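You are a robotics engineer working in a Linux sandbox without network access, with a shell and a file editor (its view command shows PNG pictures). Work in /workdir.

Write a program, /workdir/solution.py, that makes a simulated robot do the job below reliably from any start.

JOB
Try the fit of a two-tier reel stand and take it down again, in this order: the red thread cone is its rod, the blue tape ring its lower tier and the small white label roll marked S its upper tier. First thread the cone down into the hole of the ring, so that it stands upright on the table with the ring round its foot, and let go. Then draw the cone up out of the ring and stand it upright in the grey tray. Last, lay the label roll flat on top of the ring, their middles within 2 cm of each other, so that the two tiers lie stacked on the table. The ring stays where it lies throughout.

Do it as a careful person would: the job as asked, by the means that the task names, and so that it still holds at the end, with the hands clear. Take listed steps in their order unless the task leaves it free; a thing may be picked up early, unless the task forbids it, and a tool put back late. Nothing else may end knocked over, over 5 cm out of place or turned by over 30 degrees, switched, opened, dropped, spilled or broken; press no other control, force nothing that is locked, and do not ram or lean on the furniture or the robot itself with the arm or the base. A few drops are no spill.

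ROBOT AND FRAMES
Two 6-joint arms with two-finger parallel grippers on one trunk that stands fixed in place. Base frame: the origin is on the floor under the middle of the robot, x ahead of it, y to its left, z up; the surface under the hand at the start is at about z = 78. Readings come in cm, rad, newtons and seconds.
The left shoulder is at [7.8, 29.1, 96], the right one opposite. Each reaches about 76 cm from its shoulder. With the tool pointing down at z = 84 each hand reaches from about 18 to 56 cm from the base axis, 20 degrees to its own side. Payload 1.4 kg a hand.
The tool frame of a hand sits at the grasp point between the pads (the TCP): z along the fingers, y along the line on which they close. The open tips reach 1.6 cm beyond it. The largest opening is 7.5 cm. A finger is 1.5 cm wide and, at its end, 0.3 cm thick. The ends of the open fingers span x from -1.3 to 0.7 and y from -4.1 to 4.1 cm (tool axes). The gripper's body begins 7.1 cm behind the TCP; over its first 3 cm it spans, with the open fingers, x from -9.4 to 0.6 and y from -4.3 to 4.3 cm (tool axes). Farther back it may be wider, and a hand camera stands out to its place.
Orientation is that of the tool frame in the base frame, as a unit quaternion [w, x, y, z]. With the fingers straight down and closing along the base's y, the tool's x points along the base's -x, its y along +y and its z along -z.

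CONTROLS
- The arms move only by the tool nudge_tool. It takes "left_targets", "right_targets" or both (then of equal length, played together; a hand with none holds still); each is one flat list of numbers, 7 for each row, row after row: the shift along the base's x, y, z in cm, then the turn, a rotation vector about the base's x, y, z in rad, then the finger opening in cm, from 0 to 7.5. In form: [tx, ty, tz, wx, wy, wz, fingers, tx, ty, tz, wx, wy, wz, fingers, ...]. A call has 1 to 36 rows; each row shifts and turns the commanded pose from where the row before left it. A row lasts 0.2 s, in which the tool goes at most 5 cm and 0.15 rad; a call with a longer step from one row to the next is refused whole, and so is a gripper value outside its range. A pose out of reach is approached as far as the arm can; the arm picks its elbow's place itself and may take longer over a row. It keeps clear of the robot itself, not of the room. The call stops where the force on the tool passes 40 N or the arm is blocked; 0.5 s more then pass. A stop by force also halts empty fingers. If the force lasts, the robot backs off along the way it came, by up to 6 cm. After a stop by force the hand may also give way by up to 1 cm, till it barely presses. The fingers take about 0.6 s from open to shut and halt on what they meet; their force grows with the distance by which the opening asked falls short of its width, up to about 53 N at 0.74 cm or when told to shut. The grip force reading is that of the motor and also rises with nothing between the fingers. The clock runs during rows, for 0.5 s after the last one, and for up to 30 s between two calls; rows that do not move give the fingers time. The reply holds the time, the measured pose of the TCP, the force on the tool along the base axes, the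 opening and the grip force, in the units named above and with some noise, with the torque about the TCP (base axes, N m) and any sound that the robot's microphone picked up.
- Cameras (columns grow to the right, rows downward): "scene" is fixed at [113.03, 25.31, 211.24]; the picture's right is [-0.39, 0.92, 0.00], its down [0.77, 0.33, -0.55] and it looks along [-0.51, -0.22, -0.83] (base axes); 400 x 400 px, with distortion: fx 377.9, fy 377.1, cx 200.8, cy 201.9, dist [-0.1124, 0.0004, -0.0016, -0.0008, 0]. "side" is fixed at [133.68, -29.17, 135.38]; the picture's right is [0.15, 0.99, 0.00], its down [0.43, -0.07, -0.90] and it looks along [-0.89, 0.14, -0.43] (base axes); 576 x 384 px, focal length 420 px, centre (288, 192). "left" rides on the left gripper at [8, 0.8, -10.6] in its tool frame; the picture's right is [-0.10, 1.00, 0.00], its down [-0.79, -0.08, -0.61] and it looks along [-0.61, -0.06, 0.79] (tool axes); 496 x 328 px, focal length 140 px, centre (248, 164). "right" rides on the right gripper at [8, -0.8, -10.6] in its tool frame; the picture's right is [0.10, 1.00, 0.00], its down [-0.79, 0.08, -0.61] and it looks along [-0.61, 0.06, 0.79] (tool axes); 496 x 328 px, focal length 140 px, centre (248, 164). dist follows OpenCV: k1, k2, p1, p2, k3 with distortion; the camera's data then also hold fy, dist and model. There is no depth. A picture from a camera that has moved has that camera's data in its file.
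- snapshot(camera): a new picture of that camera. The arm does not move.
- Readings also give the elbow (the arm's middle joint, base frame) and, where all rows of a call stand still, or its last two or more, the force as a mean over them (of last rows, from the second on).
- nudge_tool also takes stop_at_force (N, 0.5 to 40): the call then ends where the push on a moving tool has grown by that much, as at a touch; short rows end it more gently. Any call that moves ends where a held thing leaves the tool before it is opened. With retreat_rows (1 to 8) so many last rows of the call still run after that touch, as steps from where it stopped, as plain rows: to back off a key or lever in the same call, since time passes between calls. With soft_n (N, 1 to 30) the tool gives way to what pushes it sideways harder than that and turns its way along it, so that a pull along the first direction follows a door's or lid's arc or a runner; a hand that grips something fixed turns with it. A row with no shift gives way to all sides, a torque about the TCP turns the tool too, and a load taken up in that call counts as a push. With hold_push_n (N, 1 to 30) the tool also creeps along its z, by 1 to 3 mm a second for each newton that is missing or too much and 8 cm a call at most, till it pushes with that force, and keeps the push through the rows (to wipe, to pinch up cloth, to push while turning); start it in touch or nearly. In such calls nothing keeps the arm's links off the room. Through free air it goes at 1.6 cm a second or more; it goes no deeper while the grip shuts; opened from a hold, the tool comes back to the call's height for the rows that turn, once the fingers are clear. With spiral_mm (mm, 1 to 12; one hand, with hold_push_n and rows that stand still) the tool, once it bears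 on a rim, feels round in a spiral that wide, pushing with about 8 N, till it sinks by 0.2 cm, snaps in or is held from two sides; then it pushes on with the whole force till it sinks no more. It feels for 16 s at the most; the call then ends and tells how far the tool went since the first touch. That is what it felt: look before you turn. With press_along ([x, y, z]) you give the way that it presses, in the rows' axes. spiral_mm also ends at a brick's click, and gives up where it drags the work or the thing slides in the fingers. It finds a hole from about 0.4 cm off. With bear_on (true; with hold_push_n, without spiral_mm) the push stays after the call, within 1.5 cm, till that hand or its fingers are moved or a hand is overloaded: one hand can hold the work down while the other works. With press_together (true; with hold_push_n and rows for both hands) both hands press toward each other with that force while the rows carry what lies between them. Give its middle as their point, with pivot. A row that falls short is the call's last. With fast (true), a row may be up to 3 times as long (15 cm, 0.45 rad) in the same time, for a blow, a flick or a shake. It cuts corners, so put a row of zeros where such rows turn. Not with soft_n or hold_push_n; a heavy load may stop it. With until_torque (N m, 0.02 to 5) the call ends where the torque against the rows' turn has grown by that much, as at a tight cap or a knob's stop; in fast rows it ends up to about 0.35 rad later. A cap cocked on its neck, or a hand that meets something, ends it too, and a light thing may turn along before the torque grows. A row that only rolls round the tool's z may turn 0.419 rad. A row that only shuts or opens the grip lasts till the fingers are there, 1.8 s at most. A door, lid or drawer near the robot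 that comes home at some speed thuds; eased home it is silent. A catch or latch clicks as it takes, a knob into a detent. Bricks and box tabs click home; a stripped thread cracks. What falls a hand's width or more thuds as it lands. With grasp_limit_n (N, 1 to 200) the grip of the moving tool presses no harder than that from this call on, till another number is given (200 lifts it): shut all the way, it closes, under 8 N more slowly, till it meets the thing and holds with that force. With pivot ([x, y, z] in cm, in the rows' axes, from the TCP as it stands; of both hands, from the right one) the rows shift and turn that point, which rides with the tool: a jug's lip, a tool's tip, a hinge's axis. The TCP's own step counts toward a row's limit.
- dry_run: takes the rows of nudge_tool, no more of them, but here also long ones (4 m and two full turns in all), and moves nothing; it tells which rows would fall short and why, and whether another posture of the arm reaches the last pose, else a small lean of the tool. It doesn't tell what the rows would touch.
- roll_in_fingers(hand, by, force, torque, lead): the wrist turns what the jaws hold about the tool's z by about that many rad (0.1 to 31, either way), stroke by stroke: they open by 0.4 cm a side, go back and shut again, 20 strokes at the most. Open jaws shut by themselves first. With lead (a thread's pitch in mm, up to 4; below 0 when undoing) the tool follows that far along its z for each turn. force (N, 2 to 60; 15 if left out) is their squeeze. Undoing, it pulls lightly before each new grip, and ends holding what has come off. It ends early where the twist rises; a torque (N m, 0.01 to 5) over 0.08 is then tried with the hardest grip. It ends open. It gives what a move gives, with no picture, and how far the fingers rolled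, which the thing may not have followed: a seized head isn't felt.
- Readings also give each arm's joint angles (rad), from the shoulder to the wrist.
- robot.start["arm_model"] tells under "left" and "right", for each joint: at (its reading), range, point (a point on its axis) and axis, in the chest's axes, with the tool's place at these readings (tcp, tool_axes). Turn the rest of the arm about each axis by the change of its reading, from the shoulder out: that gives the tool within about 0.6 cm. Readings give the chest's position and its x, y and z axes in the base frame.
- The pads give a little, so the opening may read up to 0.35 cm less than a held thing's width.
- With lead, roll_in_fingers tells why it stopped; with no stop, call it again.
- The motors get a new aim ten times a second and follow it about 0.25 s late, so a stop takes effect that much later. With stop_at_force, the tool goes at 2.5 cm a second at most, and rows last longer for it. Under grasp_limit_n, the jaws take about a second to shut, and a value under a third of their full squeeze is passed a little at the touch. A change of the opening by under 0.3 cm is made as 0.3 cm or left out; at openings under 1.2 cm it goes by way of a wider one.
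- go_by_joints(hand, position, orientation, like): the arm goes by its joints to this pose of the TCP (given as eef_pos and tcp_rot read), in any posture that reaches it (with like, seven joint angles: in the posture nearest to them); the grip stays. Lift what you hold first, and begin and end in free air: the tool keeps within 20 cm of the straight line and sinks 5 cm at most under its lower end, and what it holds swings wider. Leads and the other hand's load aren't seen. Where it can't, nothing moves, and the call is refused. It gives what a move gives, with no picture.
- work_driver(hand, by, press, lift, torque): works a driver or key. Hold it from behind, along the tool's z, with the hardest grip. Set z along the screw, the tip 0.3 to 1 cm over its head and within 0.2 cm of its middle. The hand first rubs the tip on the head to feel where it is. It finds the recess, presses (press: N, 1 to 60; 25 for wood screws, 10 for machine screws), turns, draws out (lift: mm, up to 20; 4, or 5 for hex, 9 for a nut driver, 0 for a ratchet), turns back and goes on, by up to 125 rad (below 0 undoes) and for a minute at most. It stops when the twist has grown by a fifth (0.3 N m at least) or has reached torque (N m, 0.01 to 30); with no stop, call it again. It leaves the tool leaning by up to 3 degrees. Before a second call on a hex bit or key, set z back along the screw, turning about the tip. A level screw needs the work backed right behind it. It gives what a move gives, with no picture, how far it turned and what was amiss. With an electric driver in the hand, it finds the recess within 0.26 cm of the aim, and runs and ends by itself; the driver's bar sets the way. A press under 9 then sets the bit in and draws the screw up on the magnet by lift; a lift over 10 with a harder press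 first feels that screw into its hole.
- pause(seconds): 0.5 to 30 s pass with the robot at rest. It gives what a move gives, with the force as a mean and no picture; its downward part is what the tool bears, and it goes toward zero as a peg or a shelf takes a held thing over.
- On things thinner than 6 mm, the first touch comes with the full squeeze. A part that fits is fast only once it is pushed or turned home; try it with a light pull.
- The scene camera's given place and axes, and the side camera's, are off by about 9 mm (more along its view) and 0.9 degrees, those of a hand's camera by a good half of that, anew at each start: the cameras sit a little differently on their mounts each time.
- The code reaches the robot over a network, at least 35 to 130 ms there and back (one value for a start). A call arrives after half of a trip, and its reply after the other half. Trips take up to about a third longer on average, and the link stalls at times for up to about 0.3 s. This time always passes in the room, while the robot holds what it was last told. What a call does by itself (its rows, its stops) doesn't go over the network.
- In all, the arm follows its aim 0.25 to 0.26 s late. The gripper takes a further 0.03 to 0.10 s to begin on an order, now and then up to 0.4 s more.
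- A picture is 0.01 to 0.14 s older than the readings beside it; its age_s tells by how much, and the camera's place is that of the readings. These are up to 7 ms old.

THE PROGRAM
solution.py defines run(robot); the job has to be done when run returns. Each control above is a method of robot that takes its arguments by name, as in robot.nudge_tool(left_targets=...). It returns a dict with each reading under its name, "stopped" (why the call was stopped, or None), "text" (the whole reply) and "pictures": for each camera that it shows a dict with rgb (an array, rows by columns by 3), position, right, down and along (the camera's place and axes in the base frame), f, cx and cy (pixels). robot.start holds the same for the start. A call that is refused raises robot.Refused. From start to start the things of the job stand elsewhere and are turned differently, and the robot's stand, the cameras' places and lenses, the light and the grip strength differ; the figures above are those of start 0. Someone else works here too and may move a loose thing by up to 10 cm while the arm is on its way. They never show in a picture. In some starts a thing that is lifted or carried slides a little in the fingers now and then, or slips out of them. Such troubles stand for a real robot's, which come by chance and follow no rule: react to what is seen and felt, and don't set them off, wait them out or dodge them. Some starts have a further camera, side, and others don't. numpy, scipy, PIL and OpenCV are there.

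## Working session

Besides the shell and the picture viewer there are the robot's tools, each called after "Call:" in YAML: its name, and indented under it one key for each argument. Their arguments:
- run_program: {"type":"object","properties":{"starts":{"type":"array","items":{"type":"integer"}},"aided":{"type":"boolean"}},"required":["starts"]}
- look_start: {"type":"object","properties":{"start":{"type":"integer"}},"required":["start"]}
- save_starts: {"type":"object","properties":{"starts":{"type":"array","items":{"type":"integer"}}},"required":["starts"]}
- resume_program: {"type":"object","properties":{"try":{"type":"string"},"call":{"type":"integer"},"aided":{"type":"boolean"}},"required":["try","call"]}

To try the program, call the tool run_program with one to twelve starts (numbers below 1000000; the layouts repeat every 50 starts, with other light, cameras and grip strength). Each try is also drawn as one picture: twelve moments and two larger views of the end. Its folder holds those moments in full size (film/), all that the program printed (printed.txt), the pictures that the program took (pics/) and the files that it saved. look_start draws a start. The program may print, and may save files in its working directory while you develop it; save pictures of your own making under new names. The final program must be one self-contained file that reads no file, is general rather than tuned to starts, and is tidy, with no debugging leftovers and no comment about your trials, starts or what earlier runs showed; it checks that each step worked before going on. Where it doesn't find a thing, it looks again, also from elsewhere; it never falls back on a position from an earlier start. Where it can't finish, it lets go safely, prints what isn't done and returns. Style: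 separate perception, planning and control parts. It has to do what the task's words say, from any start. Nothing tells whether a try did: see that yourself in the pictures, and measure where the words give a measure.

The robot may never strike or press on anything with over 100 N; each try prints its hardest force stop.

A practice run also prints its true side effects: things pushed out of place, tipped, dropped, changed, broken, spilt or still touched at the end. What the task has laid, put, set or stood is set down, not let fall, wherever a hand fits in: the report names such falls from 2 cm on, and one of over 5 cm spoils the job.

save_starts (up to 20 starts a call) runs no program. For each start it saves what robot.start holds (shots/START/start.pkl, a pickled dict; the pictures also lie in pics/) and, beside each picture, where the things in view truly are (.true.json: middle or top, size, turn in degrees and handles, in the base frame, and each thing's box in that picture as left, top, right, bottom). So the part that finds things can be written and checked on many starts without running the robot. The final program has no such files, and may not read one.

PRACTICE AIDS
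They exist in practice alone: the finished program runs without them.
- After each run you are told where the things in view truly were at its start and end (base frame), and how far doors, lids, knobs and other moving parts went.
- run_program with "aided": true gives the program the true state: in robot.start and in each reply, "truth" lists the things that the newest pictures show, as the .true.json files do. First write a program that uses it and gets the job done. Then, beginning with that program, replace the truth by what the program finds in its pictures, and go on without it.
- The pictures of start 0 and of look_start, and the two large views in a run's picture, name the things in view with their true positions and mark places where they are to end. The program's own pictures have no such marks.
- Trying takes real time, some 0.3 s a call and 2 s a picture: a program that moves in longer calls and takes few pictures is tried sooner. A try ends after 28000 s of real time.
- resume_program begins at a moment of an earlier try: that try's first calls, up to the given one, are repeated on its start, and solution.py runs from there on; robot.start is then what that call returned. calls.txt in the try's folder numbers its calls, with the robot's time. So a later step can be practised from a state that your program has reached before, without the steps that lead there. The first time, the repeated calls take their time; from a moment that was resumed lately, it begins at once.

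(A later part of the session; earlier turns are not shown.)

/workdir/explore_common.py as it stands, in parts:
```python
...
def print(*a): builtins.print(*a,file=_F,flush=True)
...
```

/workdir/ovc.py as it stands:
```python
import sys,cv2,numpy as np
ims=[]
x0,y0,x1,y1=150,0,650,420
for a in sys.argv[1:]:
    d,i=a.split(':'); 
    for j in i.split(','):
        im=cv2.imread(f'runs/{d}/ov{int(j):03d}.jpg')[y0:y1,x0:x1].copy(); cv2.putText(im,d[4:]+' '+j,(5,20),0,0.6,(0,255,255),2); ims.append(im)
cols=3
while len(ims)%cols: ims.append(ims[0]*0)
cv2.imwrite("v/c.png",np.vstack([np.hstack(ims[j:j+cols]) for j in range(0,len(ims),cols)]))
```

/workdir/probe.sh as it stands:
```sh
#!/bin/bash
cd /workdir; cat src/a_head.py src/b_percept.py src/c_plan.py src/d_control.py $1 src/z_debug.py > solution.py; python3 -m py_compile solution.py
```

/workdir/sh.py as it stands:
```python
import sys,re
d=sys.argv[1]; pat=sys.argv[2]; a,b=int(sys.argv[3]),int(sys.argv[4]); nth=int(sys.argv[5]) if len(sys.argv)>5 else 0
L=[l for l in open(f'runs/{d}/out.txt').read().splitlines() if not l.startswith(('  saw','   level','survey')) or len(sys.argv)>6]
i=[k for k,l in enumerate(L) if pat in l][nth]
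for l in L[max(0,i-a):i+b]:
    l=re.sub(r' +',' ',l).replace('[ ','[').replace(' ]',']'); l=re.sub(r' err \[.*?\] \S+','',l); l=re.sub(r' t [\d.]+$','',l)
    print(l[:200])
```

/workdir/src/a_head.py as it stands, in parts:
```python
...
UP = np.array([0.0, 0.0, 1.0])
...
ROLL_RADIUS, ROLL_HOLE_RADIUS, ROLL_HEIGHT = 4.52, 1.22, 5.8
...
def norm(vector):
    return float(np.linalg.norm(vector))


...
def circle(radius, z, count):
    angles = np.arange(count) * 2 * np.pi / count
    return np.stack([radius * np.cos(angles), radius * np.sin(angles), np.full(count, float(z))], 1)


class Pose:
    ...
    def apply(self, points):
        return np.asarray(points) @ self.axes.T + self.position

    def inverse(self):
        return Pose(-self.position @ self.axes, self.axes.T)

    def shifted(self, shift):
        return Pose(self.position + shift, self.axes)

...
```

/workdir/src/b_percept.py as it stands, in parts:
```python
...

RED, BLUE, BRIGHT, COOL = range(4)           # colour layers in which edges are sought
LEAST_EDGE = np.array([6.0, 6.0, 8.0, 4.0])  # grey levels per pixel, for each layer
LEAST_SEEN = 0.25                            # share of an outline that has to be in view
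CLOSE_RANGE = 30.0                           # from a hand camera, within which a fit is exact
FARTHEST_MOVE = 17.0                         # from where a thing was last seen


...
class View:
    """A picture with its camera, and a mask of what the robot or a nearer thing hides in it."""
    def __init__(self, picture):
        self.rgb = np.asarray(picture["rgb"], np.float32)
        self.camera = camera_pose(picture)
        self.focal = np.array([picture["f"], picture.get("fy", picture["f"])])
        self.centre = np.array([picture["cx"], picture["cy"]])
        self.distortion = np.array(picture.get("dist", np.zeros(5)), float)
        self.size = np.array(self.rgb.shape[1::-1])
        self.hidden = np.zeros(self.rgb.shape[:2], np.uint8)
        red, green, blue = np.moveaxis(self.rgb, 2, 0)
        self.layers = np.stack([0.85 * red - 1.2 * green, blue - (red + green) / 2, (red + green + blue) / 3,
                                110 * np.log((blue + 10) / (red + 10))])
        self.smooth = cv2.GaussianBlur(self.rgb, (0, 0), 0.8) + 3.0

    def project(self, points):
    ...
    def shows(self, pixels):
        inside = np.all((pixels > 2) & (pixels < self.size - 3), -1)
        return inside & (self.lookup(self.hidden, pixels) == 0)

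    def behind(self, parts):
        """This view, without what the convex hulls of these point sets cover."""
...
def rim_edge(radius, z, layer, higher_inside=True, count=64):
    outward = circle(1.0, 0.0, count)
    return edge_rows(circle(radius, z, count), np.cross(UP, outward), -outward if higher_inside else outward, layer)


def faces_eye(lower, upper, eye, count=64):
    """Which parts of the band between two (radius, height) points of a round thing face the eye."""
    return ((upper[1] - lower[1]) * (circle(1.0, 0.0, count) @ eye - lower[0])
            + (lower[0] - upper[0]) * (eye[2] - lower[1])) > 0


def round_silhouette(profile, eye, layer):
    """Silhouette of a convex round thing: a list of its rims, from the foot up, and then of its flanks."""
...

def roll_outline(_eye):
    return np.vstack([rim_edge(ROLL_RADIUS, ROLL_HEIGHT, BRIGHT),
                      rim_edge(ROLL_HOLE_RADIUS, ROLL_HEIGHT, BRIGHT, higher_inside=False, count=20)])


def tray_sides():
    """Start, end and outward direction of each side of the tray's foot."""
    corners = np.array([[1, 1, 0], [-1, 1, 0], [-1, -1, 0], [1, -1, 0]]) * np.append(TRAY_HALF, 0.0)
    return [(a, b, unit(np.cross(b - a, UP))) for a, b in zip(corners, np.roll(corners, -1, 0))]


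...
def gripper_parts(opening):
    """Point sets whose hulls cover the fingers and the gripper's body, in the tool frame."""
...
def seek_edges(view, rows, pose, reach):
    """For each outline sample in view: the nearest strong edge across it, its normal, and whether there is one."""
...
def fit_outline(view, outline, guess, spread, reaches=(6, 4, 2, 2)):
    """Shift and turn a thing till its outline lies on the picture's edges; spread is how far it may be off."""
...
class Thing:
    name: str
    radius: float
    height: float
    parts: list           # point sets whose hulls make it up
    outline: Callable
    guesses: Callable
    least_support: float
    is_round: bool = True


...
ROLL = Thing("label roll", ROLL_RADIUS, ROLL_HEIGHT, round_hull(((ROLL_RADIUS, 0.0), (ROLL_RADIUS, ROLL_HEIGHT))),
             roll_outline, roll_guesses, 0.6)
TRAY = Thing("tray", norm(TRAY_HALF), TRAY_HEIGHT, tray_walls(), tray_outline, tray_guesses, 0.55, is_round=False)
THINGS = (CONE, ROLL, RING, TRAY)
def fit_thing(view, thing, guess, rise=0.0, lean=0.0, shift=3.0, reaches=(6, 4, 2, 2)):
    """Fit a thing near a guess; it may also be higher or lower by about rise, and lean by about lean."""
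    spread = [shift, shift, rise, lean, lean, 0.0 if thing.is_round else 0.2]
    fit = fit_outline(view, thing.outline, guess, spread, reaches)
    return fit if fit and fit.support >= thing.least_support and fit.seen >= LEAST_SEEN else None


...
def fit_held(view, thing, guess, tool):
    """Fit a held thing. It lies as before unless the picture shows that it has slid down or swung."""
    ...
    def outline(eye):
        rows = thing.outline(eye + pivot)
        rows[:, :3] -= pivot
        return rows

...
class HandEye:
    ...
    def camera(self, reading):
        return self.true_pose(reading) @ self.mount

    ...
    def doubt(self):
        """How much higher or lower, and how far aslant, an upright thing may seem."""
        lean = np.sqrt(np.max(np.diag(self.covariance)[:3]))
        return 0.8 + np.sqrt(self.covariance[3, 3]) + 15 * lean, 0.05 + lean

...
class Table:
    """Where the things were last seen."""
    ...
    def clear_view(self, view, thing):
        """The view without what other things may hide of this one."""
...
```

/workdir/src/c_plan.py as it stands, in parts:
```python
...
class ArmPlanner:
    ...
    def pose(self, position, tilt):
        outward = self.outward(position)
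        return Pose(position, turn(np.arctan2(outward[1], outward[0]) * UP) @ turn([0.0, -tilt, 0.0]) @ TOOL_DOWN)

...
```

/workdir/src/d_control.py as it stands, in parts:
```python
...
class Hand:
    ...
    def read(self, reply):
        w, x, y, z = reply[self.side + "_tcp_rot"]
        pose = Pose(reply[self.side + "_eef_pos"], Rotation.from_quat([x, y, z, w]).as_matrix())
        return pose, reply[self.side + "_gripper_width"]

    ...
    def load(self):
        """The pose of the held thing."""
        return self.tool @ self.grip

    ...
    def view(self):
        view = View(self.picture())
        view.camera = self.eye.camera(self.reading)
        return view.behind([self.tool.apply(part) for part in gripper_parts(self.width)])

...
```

```bash
cd /workdir && grep -n "LOOK" runs/011_start5/out.txt | sed -n '/right/p' | cut -c1-230 | sed 's/ err \[[^]]*\] [^ ]*//; s/cone \[[^|]*|//; s/  */ /g' | head -40; python3 ovc.py 011_start5:174,180,189,192,194,196 ; cp v/c.png v/c1.png; python3 ovc.py 011_start9:107,113,115,117,119,126
```

```text
349:LOOK 131 right tcp [ 43.42 -21. 98.08] roll [ 53.69 -19.74 78. ] T[52.7, -20.3] z78.0 t0 | ring [61.98 7.69 78. ] T[61.1, 6.2] z78.0 t0
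355:LOOK 134 right tcp [ 49.35 -18.11 89.75] roll [ 52.55 -19.92 78. ] T[52.7, -20.3] z78.0 t0
360:LOOK 136 right tcp [ 49.74 -17.65 86.95] roll [ 52.52 -19.96 78. ] T[52.7, -20.3] z78.0 t0
365:LOOK 138 right tcp [ 49.9 -17.78 85.68] roll [ 52.63 -20.12 78. ] T[52.7, -20.3] z78.0 t0
370:LOOK 140 right tcp [ 50.59 -17.66 85.4 ] roll [ 52.6 -20.15 78. ] T[52.7, -20.3] z78.0 t0
375:LOOK 142 right tcp [ 50.81 -17.82 85.44] roll [ 52.62 -20.16 78. ] T[52.7, -20.3] z78.0 t0
380:LOOK 144 right tcp [ 51.31 -17.7 84.88] roll [ 52.6 -20.04 78. ] T[52.7, -20.3] z78.0 t0
385:LOOK 146 right tcp [ 51.42 -17.48 84.25] roll [ 52.43 -19.97 78. ] T[52.7, -20.3] z78.0 t0
389:LOOK 148 right tcp [ 51.94 -17.61 84.81] roll* [ 52.21 -20.02 78.27] ax[ 1.7 -1. ] T[53.4, -20.3] z77.9 t3
409:LOOK 157 right tcp [ 51.98 -17.62 88.45] roll* [ 52.23 -19.99 81.89] ax[ 1.9 -2. ] T[53.3, -20.2] z81.3 t3 | ring [60.72 6.72 78. ] T[61.1, 6.2] z78.0 t0
413:LOOK 159 right tcp [ 52.25 -16.16 89.09] roll* [ 52.69 -18.41 82.59] ax[ 0.4 -1.3] T[53.8, -18.8] z82.3 t1 | ring [60.49 6.45 78. ] T[61.1, 6.2] z78.0 t0
417:LOOK 161 right tcp [ 53.25 -13.35 88.45] roll* [ 53.84 -15.6 82.01] ax[ 0.1 -0.8] T[54.9, -16.1] z81.7 t1 | ring [60.61 6.76 78. ] T[61.1, 6.2] z78.0 t0
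422:LOOK 163 right tcp [54.92 -7.72 88.22] roll* [55.71 -9.9 81.76] ax[ 0.2 -0.8] T[56.8, -10.4] z81.5 t1 | ring [60.74 6.81 78. ] T[61.1, 6.2] z78.0 t0
427:LOOK 165 right tcp [56.58 -2.16 88.17] roll* [57.46 -4.31 81.68] ax[1.3 0.2] T[58.7, -4.9] z81.5 t2 | ring [60.77 6.89 78. ] T[61.1, 6.2] z78.0 t0
431:LOOK 167 right tcp [58.09 3.34 88.19] ring [60.77 6.9 78. ] T[61.1, 6.2] z78.0 t0
438:LOOK 169 right tcp [59.73 8.92 88.2 ] roll* [60.8 7.02 81.69] ax[ 1.3 -0.7] T[62.1, 6.4] z81.5 t2 | ring [60.79 7.01 78. ] T[61.1, 6.2] z78.0 t0
444:LOOK 170 right tcp [59.74 8.92 88.19] roll* [60.75 7.02 81.69] ax[ 1.4 -0.8] T[62.1, 6.4] z81.5 t2 | ring [60.8 7. 78. ] T[61.1, 6.2] z78.0 t0
452:LOOK 172 right tcp [59.8 9.06 87.9 ] roll* [60.82 7.14 81.4 ] ax[ 1.2 -0.6] T[62.2, 6.5] z81.2 t2 | ring [60.78 7.03 78. ] T[61.1, 6.2] z78.0 t0
460:LOOK 174 right tcp [59.73 9.04 87.43] roll* [60.75 7.12 80.93] ax[ 1.2 -0.6] T[62.1, 6.5] z80.8 t2 | ring [60.77 7.03 78. ] T[61.1, 6.2] z78.0 t0
468:LOOK 176 right tcp [59.75 9. 87.11] roll* [60.71 7.03 80.65] ax[ 1. -0.7] T[62.2, 6.4] z80.5 t1 | ring [60.75 7.03 78. ] T[61.1, 6.2] z78.0 t0
476:LOOK 178 right tcp [59.87 9.04 87.09] roll* [60.78 7.07 80.63] ax[ 0.9 -0.5] T[62.3, 6.5] z80.5 t1 | ring [60.79 7.02 78. ] T[61.1, 6.2] z78.0 t0
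484:LOOK 180 right tcp [59.85 9.07 87.02] roll* [60.78 7.07 80.57] ax[ 0.8 -0.2] T[62.3, 6.5] z80.5 t1 | ring [60.74 7.02 78. ] T[61.1, 6.2] z78.0 t0
501:LOOK 189 right tcp [51.73 0.9 97.77] roll [61.8 6.64 80.45] T[62.3, 6.5] z80.5 t0 | ring [60.84 6.56 78. ] T[61.1, 6.2] z78.0 t0
508:LOOK 192 right tcp [57.18 6.05 93.93] roll [61.91 7.16 80.45] T[62.3, 6.5] z80.5 t0
513:LOOK 194 right tcp [57.56 7.73 91.91] roll [61.93 7.22 80.45] T[62.3, 6.5] z80.5 t0
518:LOOK 196 right tcp [58.67 8.51 89.77] roll [61.93 7.17 80.45] T[62.3, 6.5] z80.5 t0
523:LOOK 198 right tcp [59.06 8.56 88.8 ] roll [61.85 6.98 80.45] T[62.3, 6.5] z80.5 t0
528:LOOK 200 right tcp [59.34 8.6 88.54] roll [62.18 7.02 80.45] T[62.3, 6.5] z80.5 t0
533:LOOK 202 right tcp [59.63 8.45 87.49] cone [57.9 26.62 78.4 ] T[57.9, 26.3] z78.4 t0
550:LOOK 211 right tcp [52.65 0.43 98.18] roll [61.96 6.44 80.45] T[62.3, 6.5] z80.5 t0 | ring [60.9 6.22 78. ] T[61.1, 6.2] z78.0 t0
556:LOOK 214 right tcp [57.35 6.19 93.99] roll [61.95 7.15 80.45] T[62.3, 6.5] z80.5 t0
561:LOOK 216 right tcp [57.84 7.54 91.43] roll [61.96 7.21 80.45] T[62.3, 6.5] z80.5 t0
566:LOOK 218 right tcp [58.98 8.51 89.71] roll [61.94 7.23 80.45] T[62.3, 6.5] z80.5 t0
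572:LOOK 220 right tcp [59.07 8.59 88.7 ] roll [61.96 7.2 80.45] T[62.3, 6.5] z80.5 t0
580:LOOK 222 right tcp [59.23 8.68 88.07] roll [61.94 7.16 80.45] T[62.3, 6.5] z80.5 t0 | ring [60.81 6.93 78. ] T[61.1, 6.2] z78.0 t0
585:LOOK 224 right tcp [59.6 8.94 87.73] cone [57.61 26.48 78.4 ] T[57.9, 26.3] z78.4 t0
599:LOOK 231 right tcp [52.45 0.36 97.98] roll [61.97 6.51 80.45] T[62.3, 6.5] z80.5 t0 | ring [60.91 6.28 78. ] T[61.1, 6.2] z78.0 t0
605:LOOK 234 right tcp [57.3 5.93 94.13] roll [61.95 7.15 80.45] T[62.3, 6.5] z80.5 t0
610:LOOK 236 right tcp [57.68 7.5 91.78] roll [61.95 7.17 80.45] T[62.3, 6.5] z80.5 t0
615:LOOK 238 right tcp [58.7 8.4 89.65] roll [61.97 7.22 80.45] T[62.3, 6.5] z80.5 t0
```

View /workdir/v/c1.png

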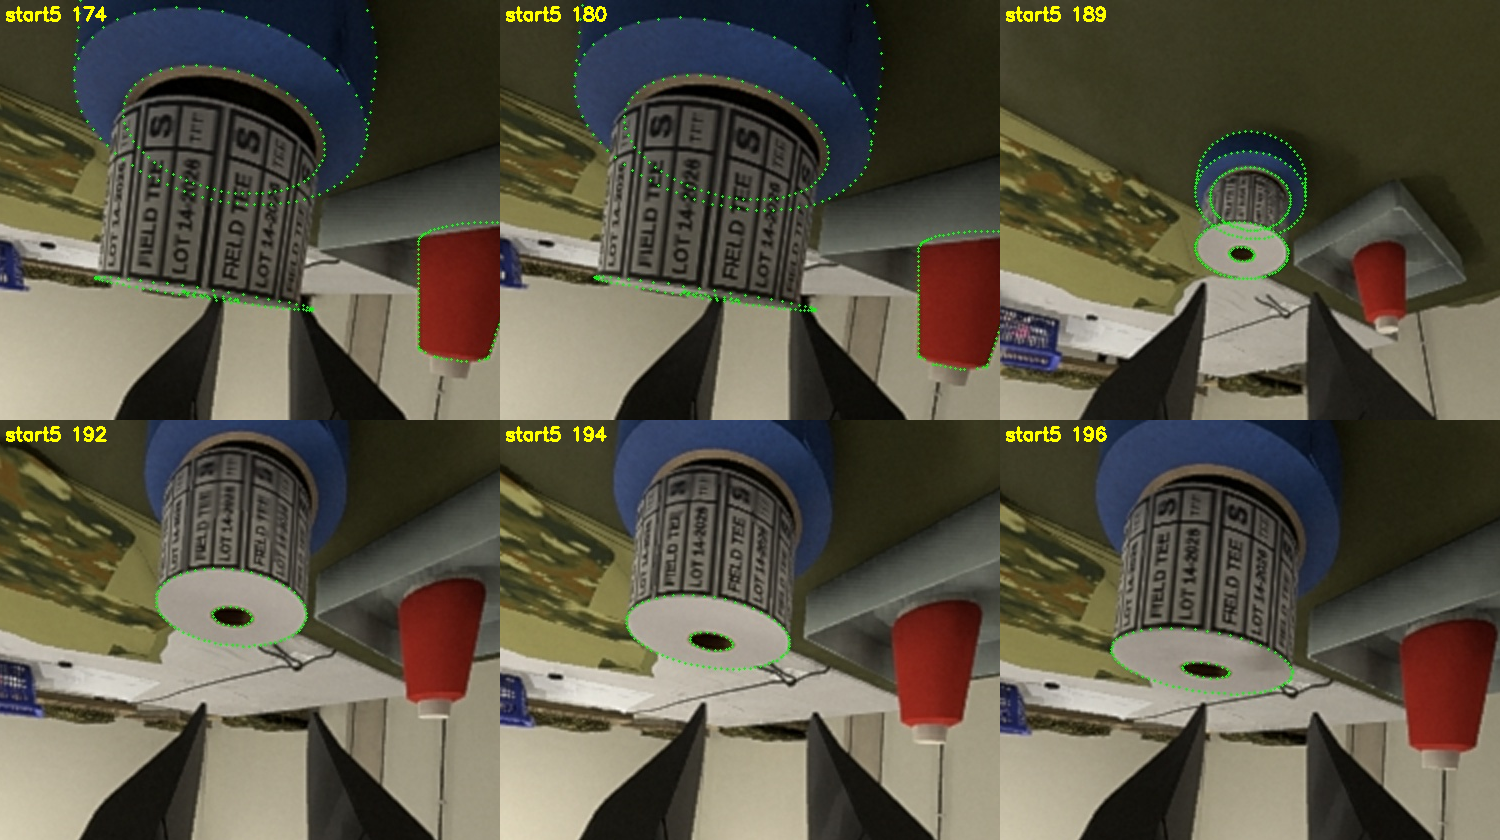

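View /workdir/v/c.png

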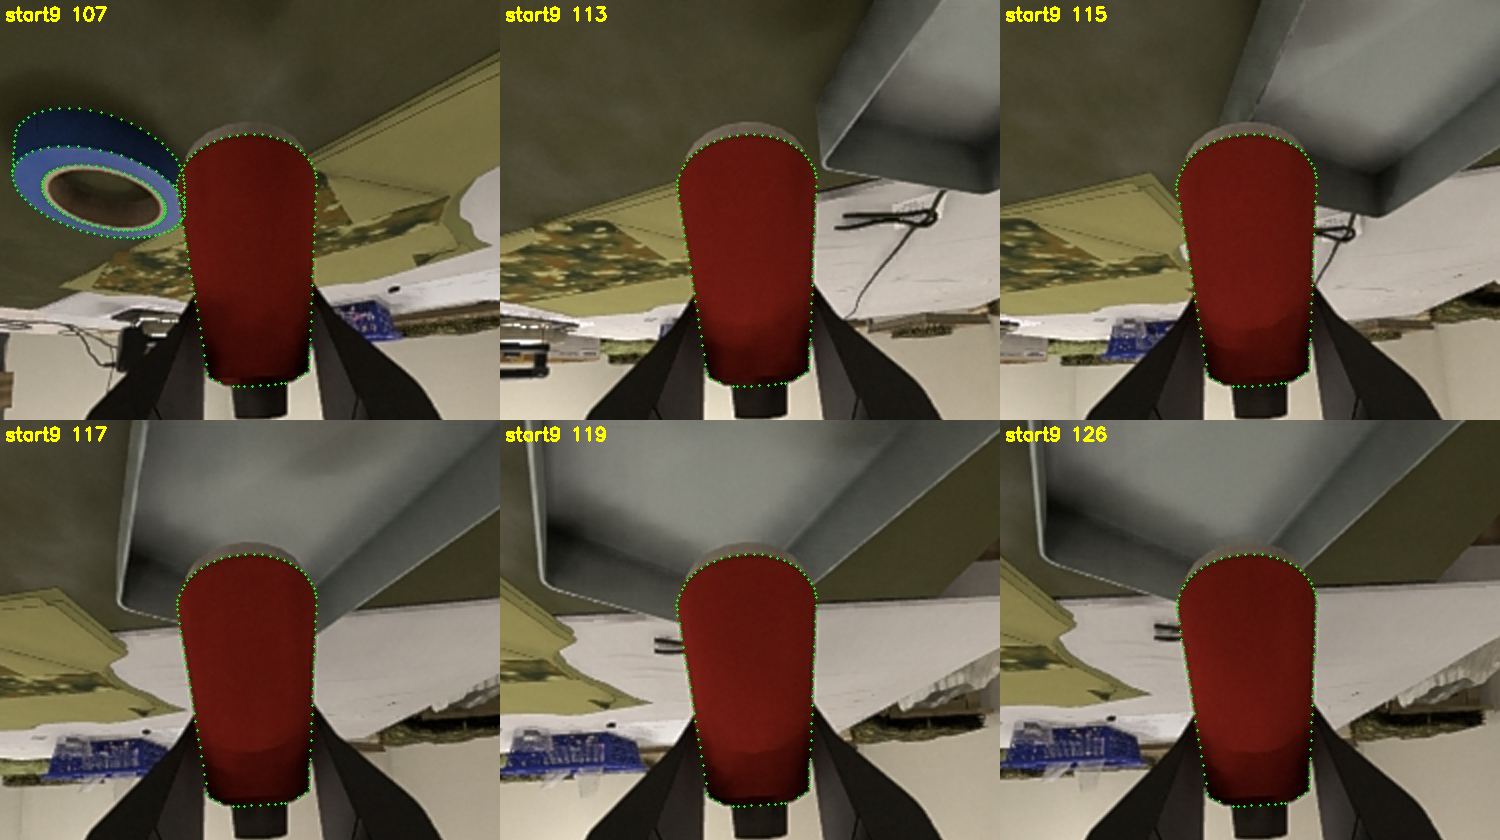

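```bash
cd /workdir && cat > replay.py <<'E'
"""replay logs with the code version that made them; store the looks (run right after a batch if needed)"""
import sys,glob,pickle,numpy as np,os
src=''.join(open(f'src/{n}.py').read() for n in ('a_head','b_percept','c_plan','d_control'))
def P(p): return (p.position.copy(),p.axes.copy())
def one(d):
    g={}; exec(src,g)
    st,log=pickle.load(open(d+'/log.pkl','rb')); looks=[]; T={}
    class R:
        start=st; i=0
        class Refused(Exception): pass
        def __getattr__(s,n):
            def f(**k):
                m,_,r=log[s.i]; assert m==n,(m,n,s.i); s.i+=1
                for t in r.get('truth',[]): T[t['name']]=t
                return r
            return f
    r=R()
    for t in st.get('truth',[]): T[t['name']]=t
    def tl(job,hand,view,seen):
        looks.append(dict(i=r.i,side=hand.side,cam=P(view.camera),tool=P(hand.tool),width=hand.width,held=hand.held and hand.held.name,
             poses={t.name:P(p) for t,p in job.table.poses.items()},seen={t.name:s for t,s in seen.items()},truth=dict(T),doubt=hand.eye.doubt()))
    g['trace']=lambda *a:None; g['trace_look']=tl
    try: g['run'](r)
    except Exception as e: print(d,type(e).__name__,e)
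    pickle.dump(looks,open(d+'/looks.pkl','wb')); print(d,len(looks),r.i,len(log))
from multiprocessing import Pool
if __name__=='__main__':
    Pool(4).map(one,[d for a in sys.argv[1:] for d in glob.glob(f'runs/{a}_*')])
E
nproc; time python3 replay.py 011; python3 sh.py 011_start1 'SETBACK' 26 22 0 1 | grep -v "send\|guide\|level" | cut -c1-200
```

```text
2
runs/011_start3 71 180 180
runs/011_start20 80 206 206
runs/011_start8 74 187 187
runs/011_start1 90 227 227
runs/011_start6 79 205 205
runs/011_start10 71 180 180
runs/011_start9 Failure the thread cone could not be set down at the tray
runs/011_start9 64 150 150
runs/011_start7 78 209 209
runs/011_start5 Failure the label roll could not be set down at the tape ring
runs/011_start5 122 327 327
 saw thread cone [60.19 22.38 83.54] lean 1.2 sup 0.96 seen 0.76
 saw tray [63.24 37.44 78.51] lean 0.0 sup 0.65 seen 0.67
LOOK 119 left tcp [60.31 22.37 90.99] cone* [60.19 22.38 83.54] ax[-1.1 0.3] T[60.0, 22.4] z83.5 t1 | tray [63.24 37.44 78.] T[60.9, 36.9] z78.0 t0
 saw thread cone [61.57 28.17 84.38] lean 1.6 sup 1.00 seen 0.76
LOOK 121 left tcp [61.57 28.19 91.85] cone* [61.57 28.17 84.38] ax[-1.6 0.2] T[61.4, 28.1] z84.4 t2
 saw thread cone [62.47 34.09 83.36] lean 0.9 sup 0.96 seen 0.76
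 saw tray [63.06 38.01 78.13] lean 0.0 sup 0.68 seen 0.46
LOOK 123 left tcp [62.57 34.12 90.82] cone* [62.47 34.09 83.36] ax[-0.9 0.1] T[62.4, 33.8] z83.5 t1 | tray [63.06 38.05 78.] T[60.9, 36.9] z78.0 t0
 saw thread cone [63.31 38. 83.44] lean 1.5 sup 0.97 seen 0.76
 saw tray [62.15 37.91 78.04] lean 0.0 sup 0.79 seen 0.48
LOOK 125 left tcp [63.36 38.04 90.9] cone* [63.31 38. 83.44] ax[-1.5 -0.] T[63.2, 37.6] z83.5 t1 | tray [62.16 37.91 78.] T[60.9, 36.9] z78.0 t0
 saw thread cone [61.88 37.96 81.97] lean 0.5 sup 0.98 seen 0.65
 saw tray [62.16 37.86 78.11] lean 0.0 sup 0.76 seen 0.56
LOOK 127 left tcp [62.22 38.02 89.41] cone* [61.88 37.96 81.97] ax[0.5 0.1] T[62.0, 37.6] z81.9 t2 | tray [62.15 37.88 78.] T[60.9, 36.9] z78.0 t0
 saw thread cone [61.87 37.96 81.98] lean 0.4 sup 1.00 seen 0.65
 saw tray [60.4 37.33 78.09] lean 0.0 sup 0.81 seen 0.53
LOOK 128 left tcp [62.22 38.02 89.41] cone* [61.87 37.96 81.98] ax[0.4 0.] T[62.0, 37.6] z81.9 t2 | tray [60.42 37.33 78.] T[60.9, 36.9] z78.0 t0
 saw thread cone [60.49 37.55 81.76] lean 1.4 sup 0.97 seen 0.65
 saw tray [57.46 36.23 78.11] lean 0.0 sup 0.89 seen 0.49
LOOK 130 left tcp [60.6 37.6 89.2] cone* [60.49 37.55 81.76] ax[-1.4 0.1] T[60.4, 37.4] z81.7 t1 | tray [57.25 36.14 78.] T[60.9, 36.9] z78.0 t0
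!! SETBACK the tray is not where it was
 saw thread cone [60.7 37.52 83.68] lean 2.3 sup 0.94 seen 0.75
 saw tray [56.83 36.04 78.13] lean 0.0 sup 0.77 seen 0.59
LOOK 134 left tcp [60.75 37.57 91.1] cone* [60.7 37.52 83.68] ax[-2.3 0.] T[60.5, 37.4] z83.6 t2 | tray [57.01 36.06 78.] T[60.9, 36.9] z78.0 t0
 saw thread cone [59.26 37.14 83.61] lean 1.2 sup 1.00 seen 0.75
 saw tray [57.03 36. 78.13] lean 0.0 sup 0.86 seen 0.48
LOOK 136 left tcp [59.44 37.21 91.03] cone* [59.26 37.14 83.61] ax[-1.2 0.] T[59.2, 37.1] z83.5 t1 | tray [57. 35.99 78.] T[60.9, 36.9] z78.0 t0
 saw thread cone [57.02 35.92 83.58] lean 1.3 sup 0.96 seen 0.73
 saw tray [55.65 35.52 78.11] lean 0.0 sup 0.80 seen 0.50
LOOK 138 left tcp [57.2 35.97 91.01] cone* [57.02 35.92 83.58] ax[-1.3 0.4] T[56.9, 35.9] z83.6 t1 | tray [55.8 35.57 78.] T[60.9, 36.9] z78.0 t0
 saw thread cone [55.78 35.6 83.4] lean 1.2 sup 1.00 seen 0.73
 saw tray [54.57 35.16 78.08] lean 0.0 sup 0.76 seen 0.50
real	0m30.336s
user	0m57.369s
sys	0m1.082s
```

```bash
cd /workdir && cat > lk.py <<'E'
import pickle,glob,numpy as np,cv2
src=''.join(open(f'src/{n}.py').read() for n in ('a_head','b_percept','c_plan'))
exec(src); 
def trace(*a): pass
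np.set_printoptions(precision=2,suppress=True,linewidth=200)
BY={t.name:t for t in THINGS}
TN={"thread cone": "thread cone", "tape ring": "masking tape", "label roll": "label roll", "tray": "sorting tray"}
def looks(d):
    st,log=pickle.load(open(f'runs/{d}/log.pkl','rb'))
    for L in pickle.load(open(f'runs/{d}/looks.pkl','rb')):
        L['pic']=log[L['i']-1][2]['pictures'][L['side']]
        L['poses']={BY[n]:Pose(*p) for n,p in L['poses'].items()}; L['tool']=Pose(*L['tool'])
        yield L
def view_of(L):
    v=View(L['pic']); v.camera=Pose(*L['cam'])
    return v.behind([L['tool'].apply(p) for p in gripper_parts(L['width'])])
def table_of(L):
    t=Table(); t.poses=dict(L['poses']); return t
def draw(view,items,txt='',s=2):
    im=cv2.resize(np.ascontiguousarray(view.rgb[...,::-1].astype(np.uint8)),None,fx=s,fy=s,interpolation=cv2.INTER_CUBIC)
    for t,p in items:
        for u in view.project(p.apply(t.outline(p.inverse().apply(view.camera.position))[:,:3])):
            if abs(u).max()<2000: cv2.circle(im,(int(u[0]*s+s/2),int(u[1]*s+s/2)),1,(0,255,0),-1)
    return im
def sheet(ims,cols=3,name='v/c.png'):
    while len(ims)%cols: ims.append(ims[0]*0)
    cv2.imwrite(name,np.vstack([np.hstack(ims[j:j+cols]) for j in range(0,len(ims),cols)]))
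E
cat > t5.py <<'E'
from lk import *
ims=[]
for d,ids in (('011_start5',(146,161,176)),('011_start1',(-12,)),('011_start7',(-8,)),('011_start10',(-8,))):
    Ls=list(looks(d))
    for i in ids:
        L=Ls[i] if i<0 else [l for l in Ls if l['i']==i][0]
        v=view_of(L); r,g,b=np.moveaxis(v.rgb,2,0)
        c=np.log((b+10)/(r+10))
        grey=-110*np.abs(c+0.08)
        a=v.rgb[:180,150:350,::-1].astype(np.uint8); gg=np.repeat(np.clip(255+grey*4,0,255)[:180,150:350,None],3,2).astype(np.uint8)
        ims.append(cv2.resize(np.hstack([a,gg]),None,fx=2,fy=2,interpolation=cv2.INTER_CUBIC))
sheet(ims,2)
E
python3 t5.py
```

```text
(no output)
```

View /workdir/v/c.png

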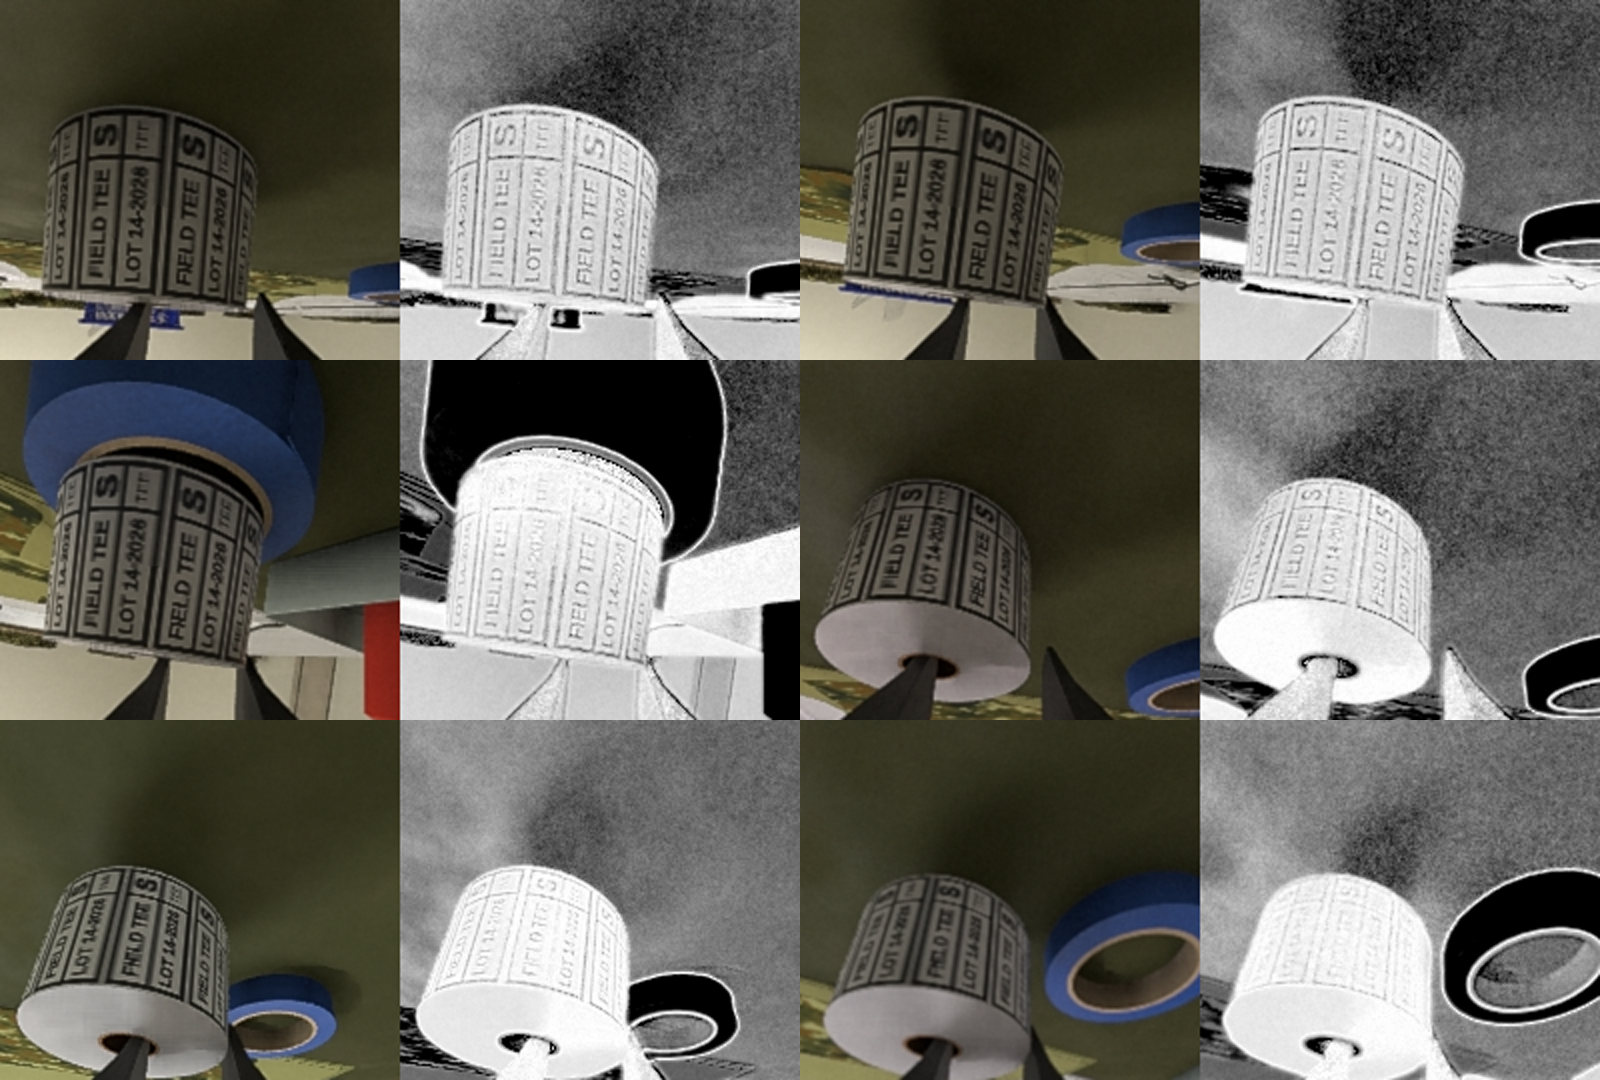

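```bash
cd /workdir && cp -r src src_011 && python3 - <<'E'
import re
p='src/b_percept.py'; s=open(p).read()
s=s.replace('''RED, BLUE, BRIGHT, COOL = range(4)           # colour layers in which edges are sought
LEAST_EDGE = np.array([6.0, 6.0, 8.0, 4.0])  # grey levels per pixel, for each layer
LEAST_SEEN = 0.25                            # share of an outline that has to be in view
CLOSE_RANGE = 30.0                           # from a hand camera, within which a fit is exact
FARTHEST_MOVE = 17.0                         # from where a thing was last seen
''','''RED, BLUE, BRIGHT, COOL, GREY = range(5)          # colour layers in which edges are sought
LEAST_EDGE = np.array([6.0, 6.0, 8.0, 4.0, 4.0])  # grey levels per pixel, for each layer
CLOSE_RANGE = 30.0                                # from a hand camera, within which a fit is exact
FARTHEST_MOVE = 17.0                              # from where a thing was last seen
''')
s=s.replace('''        self.layers = np.stack([0.85 * red - 1.2 * green, blue - (red + green) / 2, (red + green + blue) / 3,
                                110 * np.log((blue + 10) / (red + 10))])
''','''        cool = 110 * np.log((blue + 10) / (red + 10))
        self.layers = np.stack([0.85 * red - 1.2 * green, blue - (red + green) / 2, (red + green + blue) / 3,
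                                cool, -np.abs(cool + 9)])
''')
s=s.replace('''def roll_outline(_eye):
    return np.vstack([rim_edge(ROLL_RADIUS, ROLL_HEIGHT, BRIGHT),
                      rim_edge(ROLL_HOLE_RADIUS, ROLL_HEIGHT, BRIGHT, higher_inside=False, count=20)])
''','''def roll_outline(eye):
    """The white top with its hole; seen from low down, also the grey printed wall."""
    profile = ((ROLL_RADIUS, 0.0), (ROLL_RADIUS, ROLL_HEIGHT))
    elevation = np.arctan2(eye[2] - ROLL_HEIGHT, norm(eye[:2]))
    rim = rim_edge(*profile[1], BRIGHT)
    hole = rim_edge(ROLL_HOLE_RADIUS, ROLL_HEIGHT, BRIGHT, higher_inside=False, count=20)
    foot, _, *flanks = round_silhouette(profile, eye, GREY)
    if elevation > 0.5:
        return np.vstack([rim, hole])
    if elevation > 0.15:
        return np.vstack([rim, hole, foot, *flanks])
    near_rim = rim[faces_eye(*profile, eye)]
    near_rim[:, 6:9] = UP
    return np.vstack([near_rim, foot, *flanks])
''')
s=s.replace('''    least_support: float
    is_round: bool = True
''','''    least_support: float  # see Fit
    least_seen: float = 0.25
    is_round: bool = True
''')
s=s.replace("tray_guesses, 0.55, is_round=False)","tray_guesses, 0.55, 0.8, False)")
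s=s.replace("fit.seen >= LEAST_SEEN","fit.seen >= thing.least_seen")
open(p,'w').write(s)
E
cat > t6.py <<'E'
from lk import *
import sys
ims=[]
for d in sorted(glob.glob('runs/011_*')):
    d=d[5:]; rows=[]
    for L in looks(d):
        if L['side']!='right' or ROLL not in L['poses']: continue
        v=view_of(L); p=L['poses'][ROLL]; tr=np.array(L['truth']['label roll']['centre'])
        e=p.inverse().apply(v.camera.position); el=np.arctan2(e[2]-5.8,norm(e[:2]))
        if el>0.5: continue
        c=table_of(L).clear_view(v,ROLL)
        f=fit_held(c,ROLL,p,L['tool']) if L['held'] else fit_outline(c,ROLL.outline,p,[3,3,1,.06,.06,0])
        mid=lambda p:p.apply([0,0,2.9])
        if f is None: print(d,L['i'],'NONE'); continue
        rows.append([*(mid(p)-tr),*(mid(f.pose)-tr),f.support,np.degrees(f.pose.lean)])
        if d in sys.argv[1:]: print(L['i'],L['held'],'el %.2f'%el,mid(p)-tr,mid(f.pose)-tr,'%.2f %.2f %.1f'%(f.support,f.seen,np.degrees(f.pose.lean)),L['truth']['label roll']['tilt'])
    if rows: r=np.array(rows); print(d,len(r),'diff',(r[:,3:6]-r[:,:3]).mean(0),(r[:,3:6]-r[:,:3]).std(0),'sup',r[:,6].min().round(2),r[:,6].mean().round(2))
E
python3 t6.py 011_start5 | awk 'NR<45 || /start/'
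```

```text
011_start1 11 diff [-0.05  0.01  0.01] [0.03 0.01 0.02] sup 0.8 0.91
011_start10 14 diff [-0.04  0.    0.01] [0.03 0.01 0.01] sup 0.84 0.89
011_start20 12 diff [-0.06  0.01  0.02] [0.05 0.02 0.03] sup 0.79 0.87
134 None el 0.41 [-0.15  0.38  0.  ] [-0.23  0.37  0.03] 0.95 1.00 0.2 0
136 None el 0.23 [-0.18  0.34  0.  ] [-0.27  0.35  0.02] 0.97 1.00 0.2 0
138 None el 0.16 [-0.07  0.18  0.  ] [-0.16  0.18  0.02] 0.92 0.95 0.1 0
140 None el 0.14 [-0.1   0.15  0.  ] [-0.18  0.14  0.02] 0.94 1.00 0.1 0
142 None el 0.14 [-0.08  0.14  0.  ] [-0.2   0.14  0.02] 0.92 1.00 0.2 0
144 None el 0.10 [-0.1   0.26 -0.  ] [-0.21  0.22  0.  ] 0.92 1.00 0.2 0
146 None el 0.06 [-0.27  0.33  0.  ] [-0.25  0.38  0.05] 0.84 0.97 0.5 0
148 label roll el 0.04 [-1.11  0.23  0.07] [-0.33  0.34  0.06] 0.94 0.90 2.2 3
157 label roll el 0.04 [-0.98  0.12  0.29] [-0.18  0.22  0.33] 0.84 0.90 2.5 3
159 label roll el 0.04 [-1.09  0.32  0.19] [-0.26  0.26  0.26] 0.86 0.90 1.9 1
161 label roll el 0.04 [-1.06  0.46  0.21] [-0.26  0.41  0.26] 0.84 0.90 1.7 1
011_start5 163 NONE
165 label roll el 0.04 [-1.18  0.59  0.08] [-0.38  0.65  0.13] 0.80 0.90 0.6 2
167 label roll el 0.03 [-1.19  0.6   0.15] [-0.55  0.69  0.13] 0.75 0.88 1.3 2
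011_start5 169 NONE
011_start5 170 NONE
011_start5 172 NONE
011_start5 174 NONE
011_start5 176 NONE
011_start5 178 NONE
011_start5 180 NONE
192 None el 0.46 [-0.39  0.66 -0.05] [-0.41  0.66 -0.05] 0.78 1.00 0.1 0
194 None el 0.40 [-0.37  0.72 -0.05] [-0.39  0.71 -0.05] 0.78 1.00 0.1 0
196 None el 0.32 [-0.37  0.67 -0.05] [-0.4   0.66 -0.03] 0.76 1.00 0.1 0
198 None el 0.27 [-0.45  0.48 -0.05] [-0.29  0.51 -0.12] 0.71 0.98 0.2 0
200 None el 0.24 [-0.12  0.52 -0.05] [-0.23  0.48  0.  ] 0.71 0.97 0.2 0
202 None el 0.18 [-0.12  0.52 -0.05] [-0.21  0.5   0.04] 0.60 0.91 0.4 0
214 None el 0.47 [-0.35  0.65 -0.05] [-0.41  0.61 -0.02] 0.82 1.00 0.3 0
216 None el 0.39 [-0.34  0.71 -0.05] [-0.41  0.68 -0.03] 0.79 1.00 0.3 0
218 None el 0.33 [-0.36  0.73 -0.05] [-0.42  0.7  -0.03] 0.77 1.00 0.1 0
220 None el 0.27 [-0.34  0.7  -0.05] [-0.33  0.69 -0.06] 0.74 0.98 0.2 0
222 None el 0.23 [-0.36  0.66 -0.05] [-0.32  0.68 -0.06] 0.65 0.95 0.2 0
224 None el 0.21 [-0.36  0.66 -0.05] [-0.33  0.68 -0.09] 0.71 0.94 0.2 0
234 None el 0.46 [-0.35  0.65 -0.05] [-0.41  0.62 -0.03] 0.81 1.00 0.3 0
236 None el 0.39 [-0.35  0.67 -0.05] [-0.43  0.65 -0.02] 0.78 1.00 0.2 0
238 None el 0.31 [-0.33  0.72 -0.05] [-0.42  0.7  -0.01] 0.81 1.00 0.1 0
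240 None el 0.26 [-0.28  0.7  -0.05] [-0.34  0.68 -0.02] 0.73 0.99 0.1 0
242 None el 0.20 [-0.28  0.7  -0.05] [-0.29  0.67 -0.04] 0.69 0.93 0.4 0
253 None el 0.46 [-0.36  0.61 -0.05] [-0.41  0.58 -0.03] 0.81 1.00 0.2 0
255 None el 0.40 [-0.36  0.69 -0.05] [-0.43  0.68 -0.03] 0.77 1.00 0.3 0
257 None el 0.30 [-0.33  0.7  -0.05] [-0.37  0.7  -0.03] 0.78 1.00 0.1 0
011_start5 55 diff [ 0.05 -0.01  0.02] [0.26 0.04 0.03] sup 0.6 0.78
011_start6 6 diff [-0.1   0.01  0.03] [0.04 0.01 0.02] sup 0.82 0.92
011_start7 20 diff [-0.04  0.01  0.01] [0.02 0.01 0.01] sup 0.87 0.94
011_start8 16 diff [-0.06  0.    0.02] [0.02 0.01 0.01] sup 0.86 0.95
```

```bash
cd /workdir && cat > t7.py <<'E'
from lk import *
ims=[]
Ls={l['i']:l for l in looks('011_start5')}
for i in (163,169,174,180,202,222):
    L=Ls[i]; v=view_of(L); p=L['poses'][ROLL]; c=table_of(L).clear_view(v,ROLL)
    if L['held']: p=p.shifted([0.8,0.05,0])
    f=fit_outline(c,ROLL.outline,p,[.3,.3,.3,.03,.03,0],(4,3,2,2)); p=f.pose
    rows=ROLL.outline(p.inverse().apply(v.camera.position)); px=v.project(p.apply(rows[:,:3])); ok=c.shows(px)
    e,n,fo=seek_edges(c,rows,p,2); miss=np.sum((px-e)*n,1)
    im=cv2.resize(np.ascontiguousarray(v.rgb[...,::-1].astype(np.uint8)),None,fx=3,fy=3,interpolation=cv2.INTER_CUBIC)
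    for u,a,b,m in zip(px,ok,fo,miss): cv2.circle(im,(int(u[0]*3+1),int(u[1]*3+1)),2,(255,0,0) if not a else (0,0,255) if not b else (0,255,0) if abs(m)<.9 else (0,255,255),-1)
    ims.append(im[60:520,420:920]); print(i,f.support,f.seen,p.apply([0,0,2.9])-L['truth']['label roll']['centre'])
sheet(ims)
E
python3 t7.py
```

```text
163 0.8405797101449275 0.8846153846153846 [-0.18  0.48  0.1 ]
169 0.8115942028985508 0.8846153846153846 [-0.3   0.76  0.01]
174 0.7681159420289855 0.8846153846153846 [-0.27  0.77 -0.04]
180 0.5507246376811594 0.8846153846153846 [-0.79  0.7  -0.08]
202 0.6 0.9124087591240876 [-0.21  0.5   0.03]
222 0.6538461538461539 0.948905109489051 [-0.32  0.68 -0.06]
```

View /workdir/v/c.png

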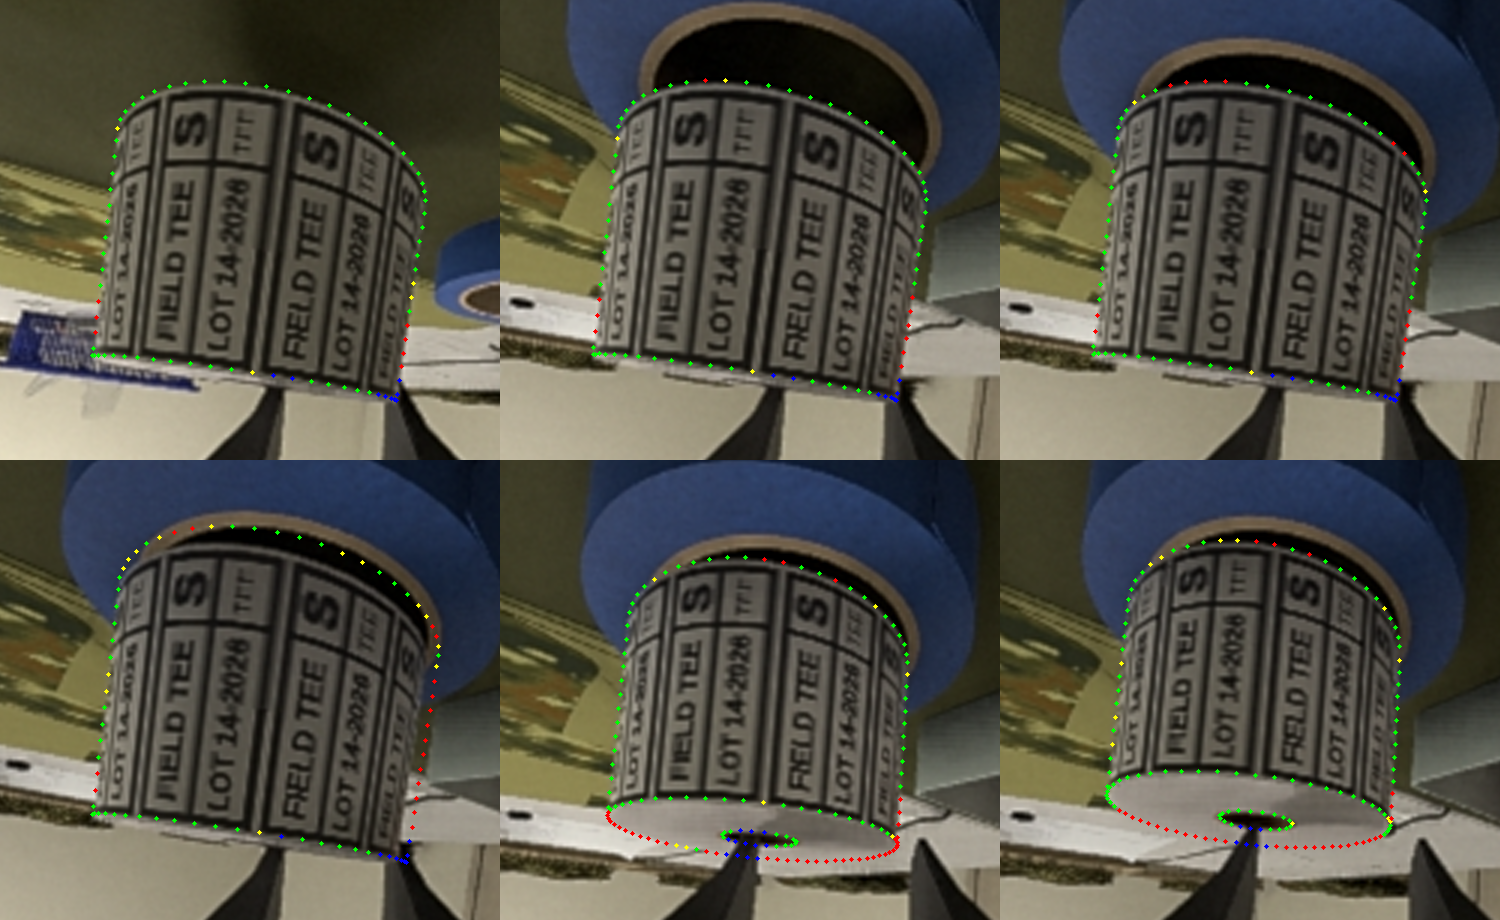

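```bash
cd /workdir && python3 - <<'E'
p='src/b_percept.py'; s=open(p).read()
a=s.index('def roll_outline'); b=s.index('def tray_sides')
s=s[:a]+'''def roll_outline(eye):
    """The white top with its hole; seen from low down, the grey printed wall instead of the top's far rim."""
    profile = ((ROLL_RADIUS, 0.0), (ROLL_RADIUS, ROLL_HEIGHT))
    elevation = np.arctan2(eye[2] - ROLL_HEIGHT, norm(eye[:2]))
    rim = rim_edge(*profile[1], BRIGHT)
    hole = rim_edge(ROLL_HOLE_RADIUS, ROLL_HEIGHT, BRIGHT, higher_inside=False, count=20)
    if elevation > 0.45:
        return np.vstack([rim, hole])
    foot, _, *flanks = round_silhouette(profile, eye, GREY)
    rim[:, 6:9] = UP
    return np.vstack([rim[faces_eye(*profile, eye)], foot, *flanks] + [hole] * int(elevation > 0.15))


'''+s[b:]
open(p,'w').write(s)
E
python3 t6.py | grep -v NONE
```

```text
011_start1 11 diff [-0. -0. -0.] [0.01 0.   0.01] sup 0.86 0.94
011_start10 14 diff [-0.04 -0.    0.01] [0.03 0.01 0.03] sup 0.81 0.91
011_start20 12 diff [ 0.01 -0.   -0.01] [0.03 0.01 0.01] sup 0.93 0.99
011_start5 55 diff [ 0.05 -0.    0.02] [0.26 0.04 0.03] sup 0.75 0.87
011_start6 6 diff [-0.02  0.01 -0.01] [0.05 0.01 0.01] sup 0.93 0.97
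011_start7 20 diff [-0.03  0.01  0.  ] [0.03 0.01 0.02] sup 0.89 0.95
011_start8 16 diff [-0.06 -0.    0.01] [0.02 0.01 0.02] sup 0.94 0.98
```

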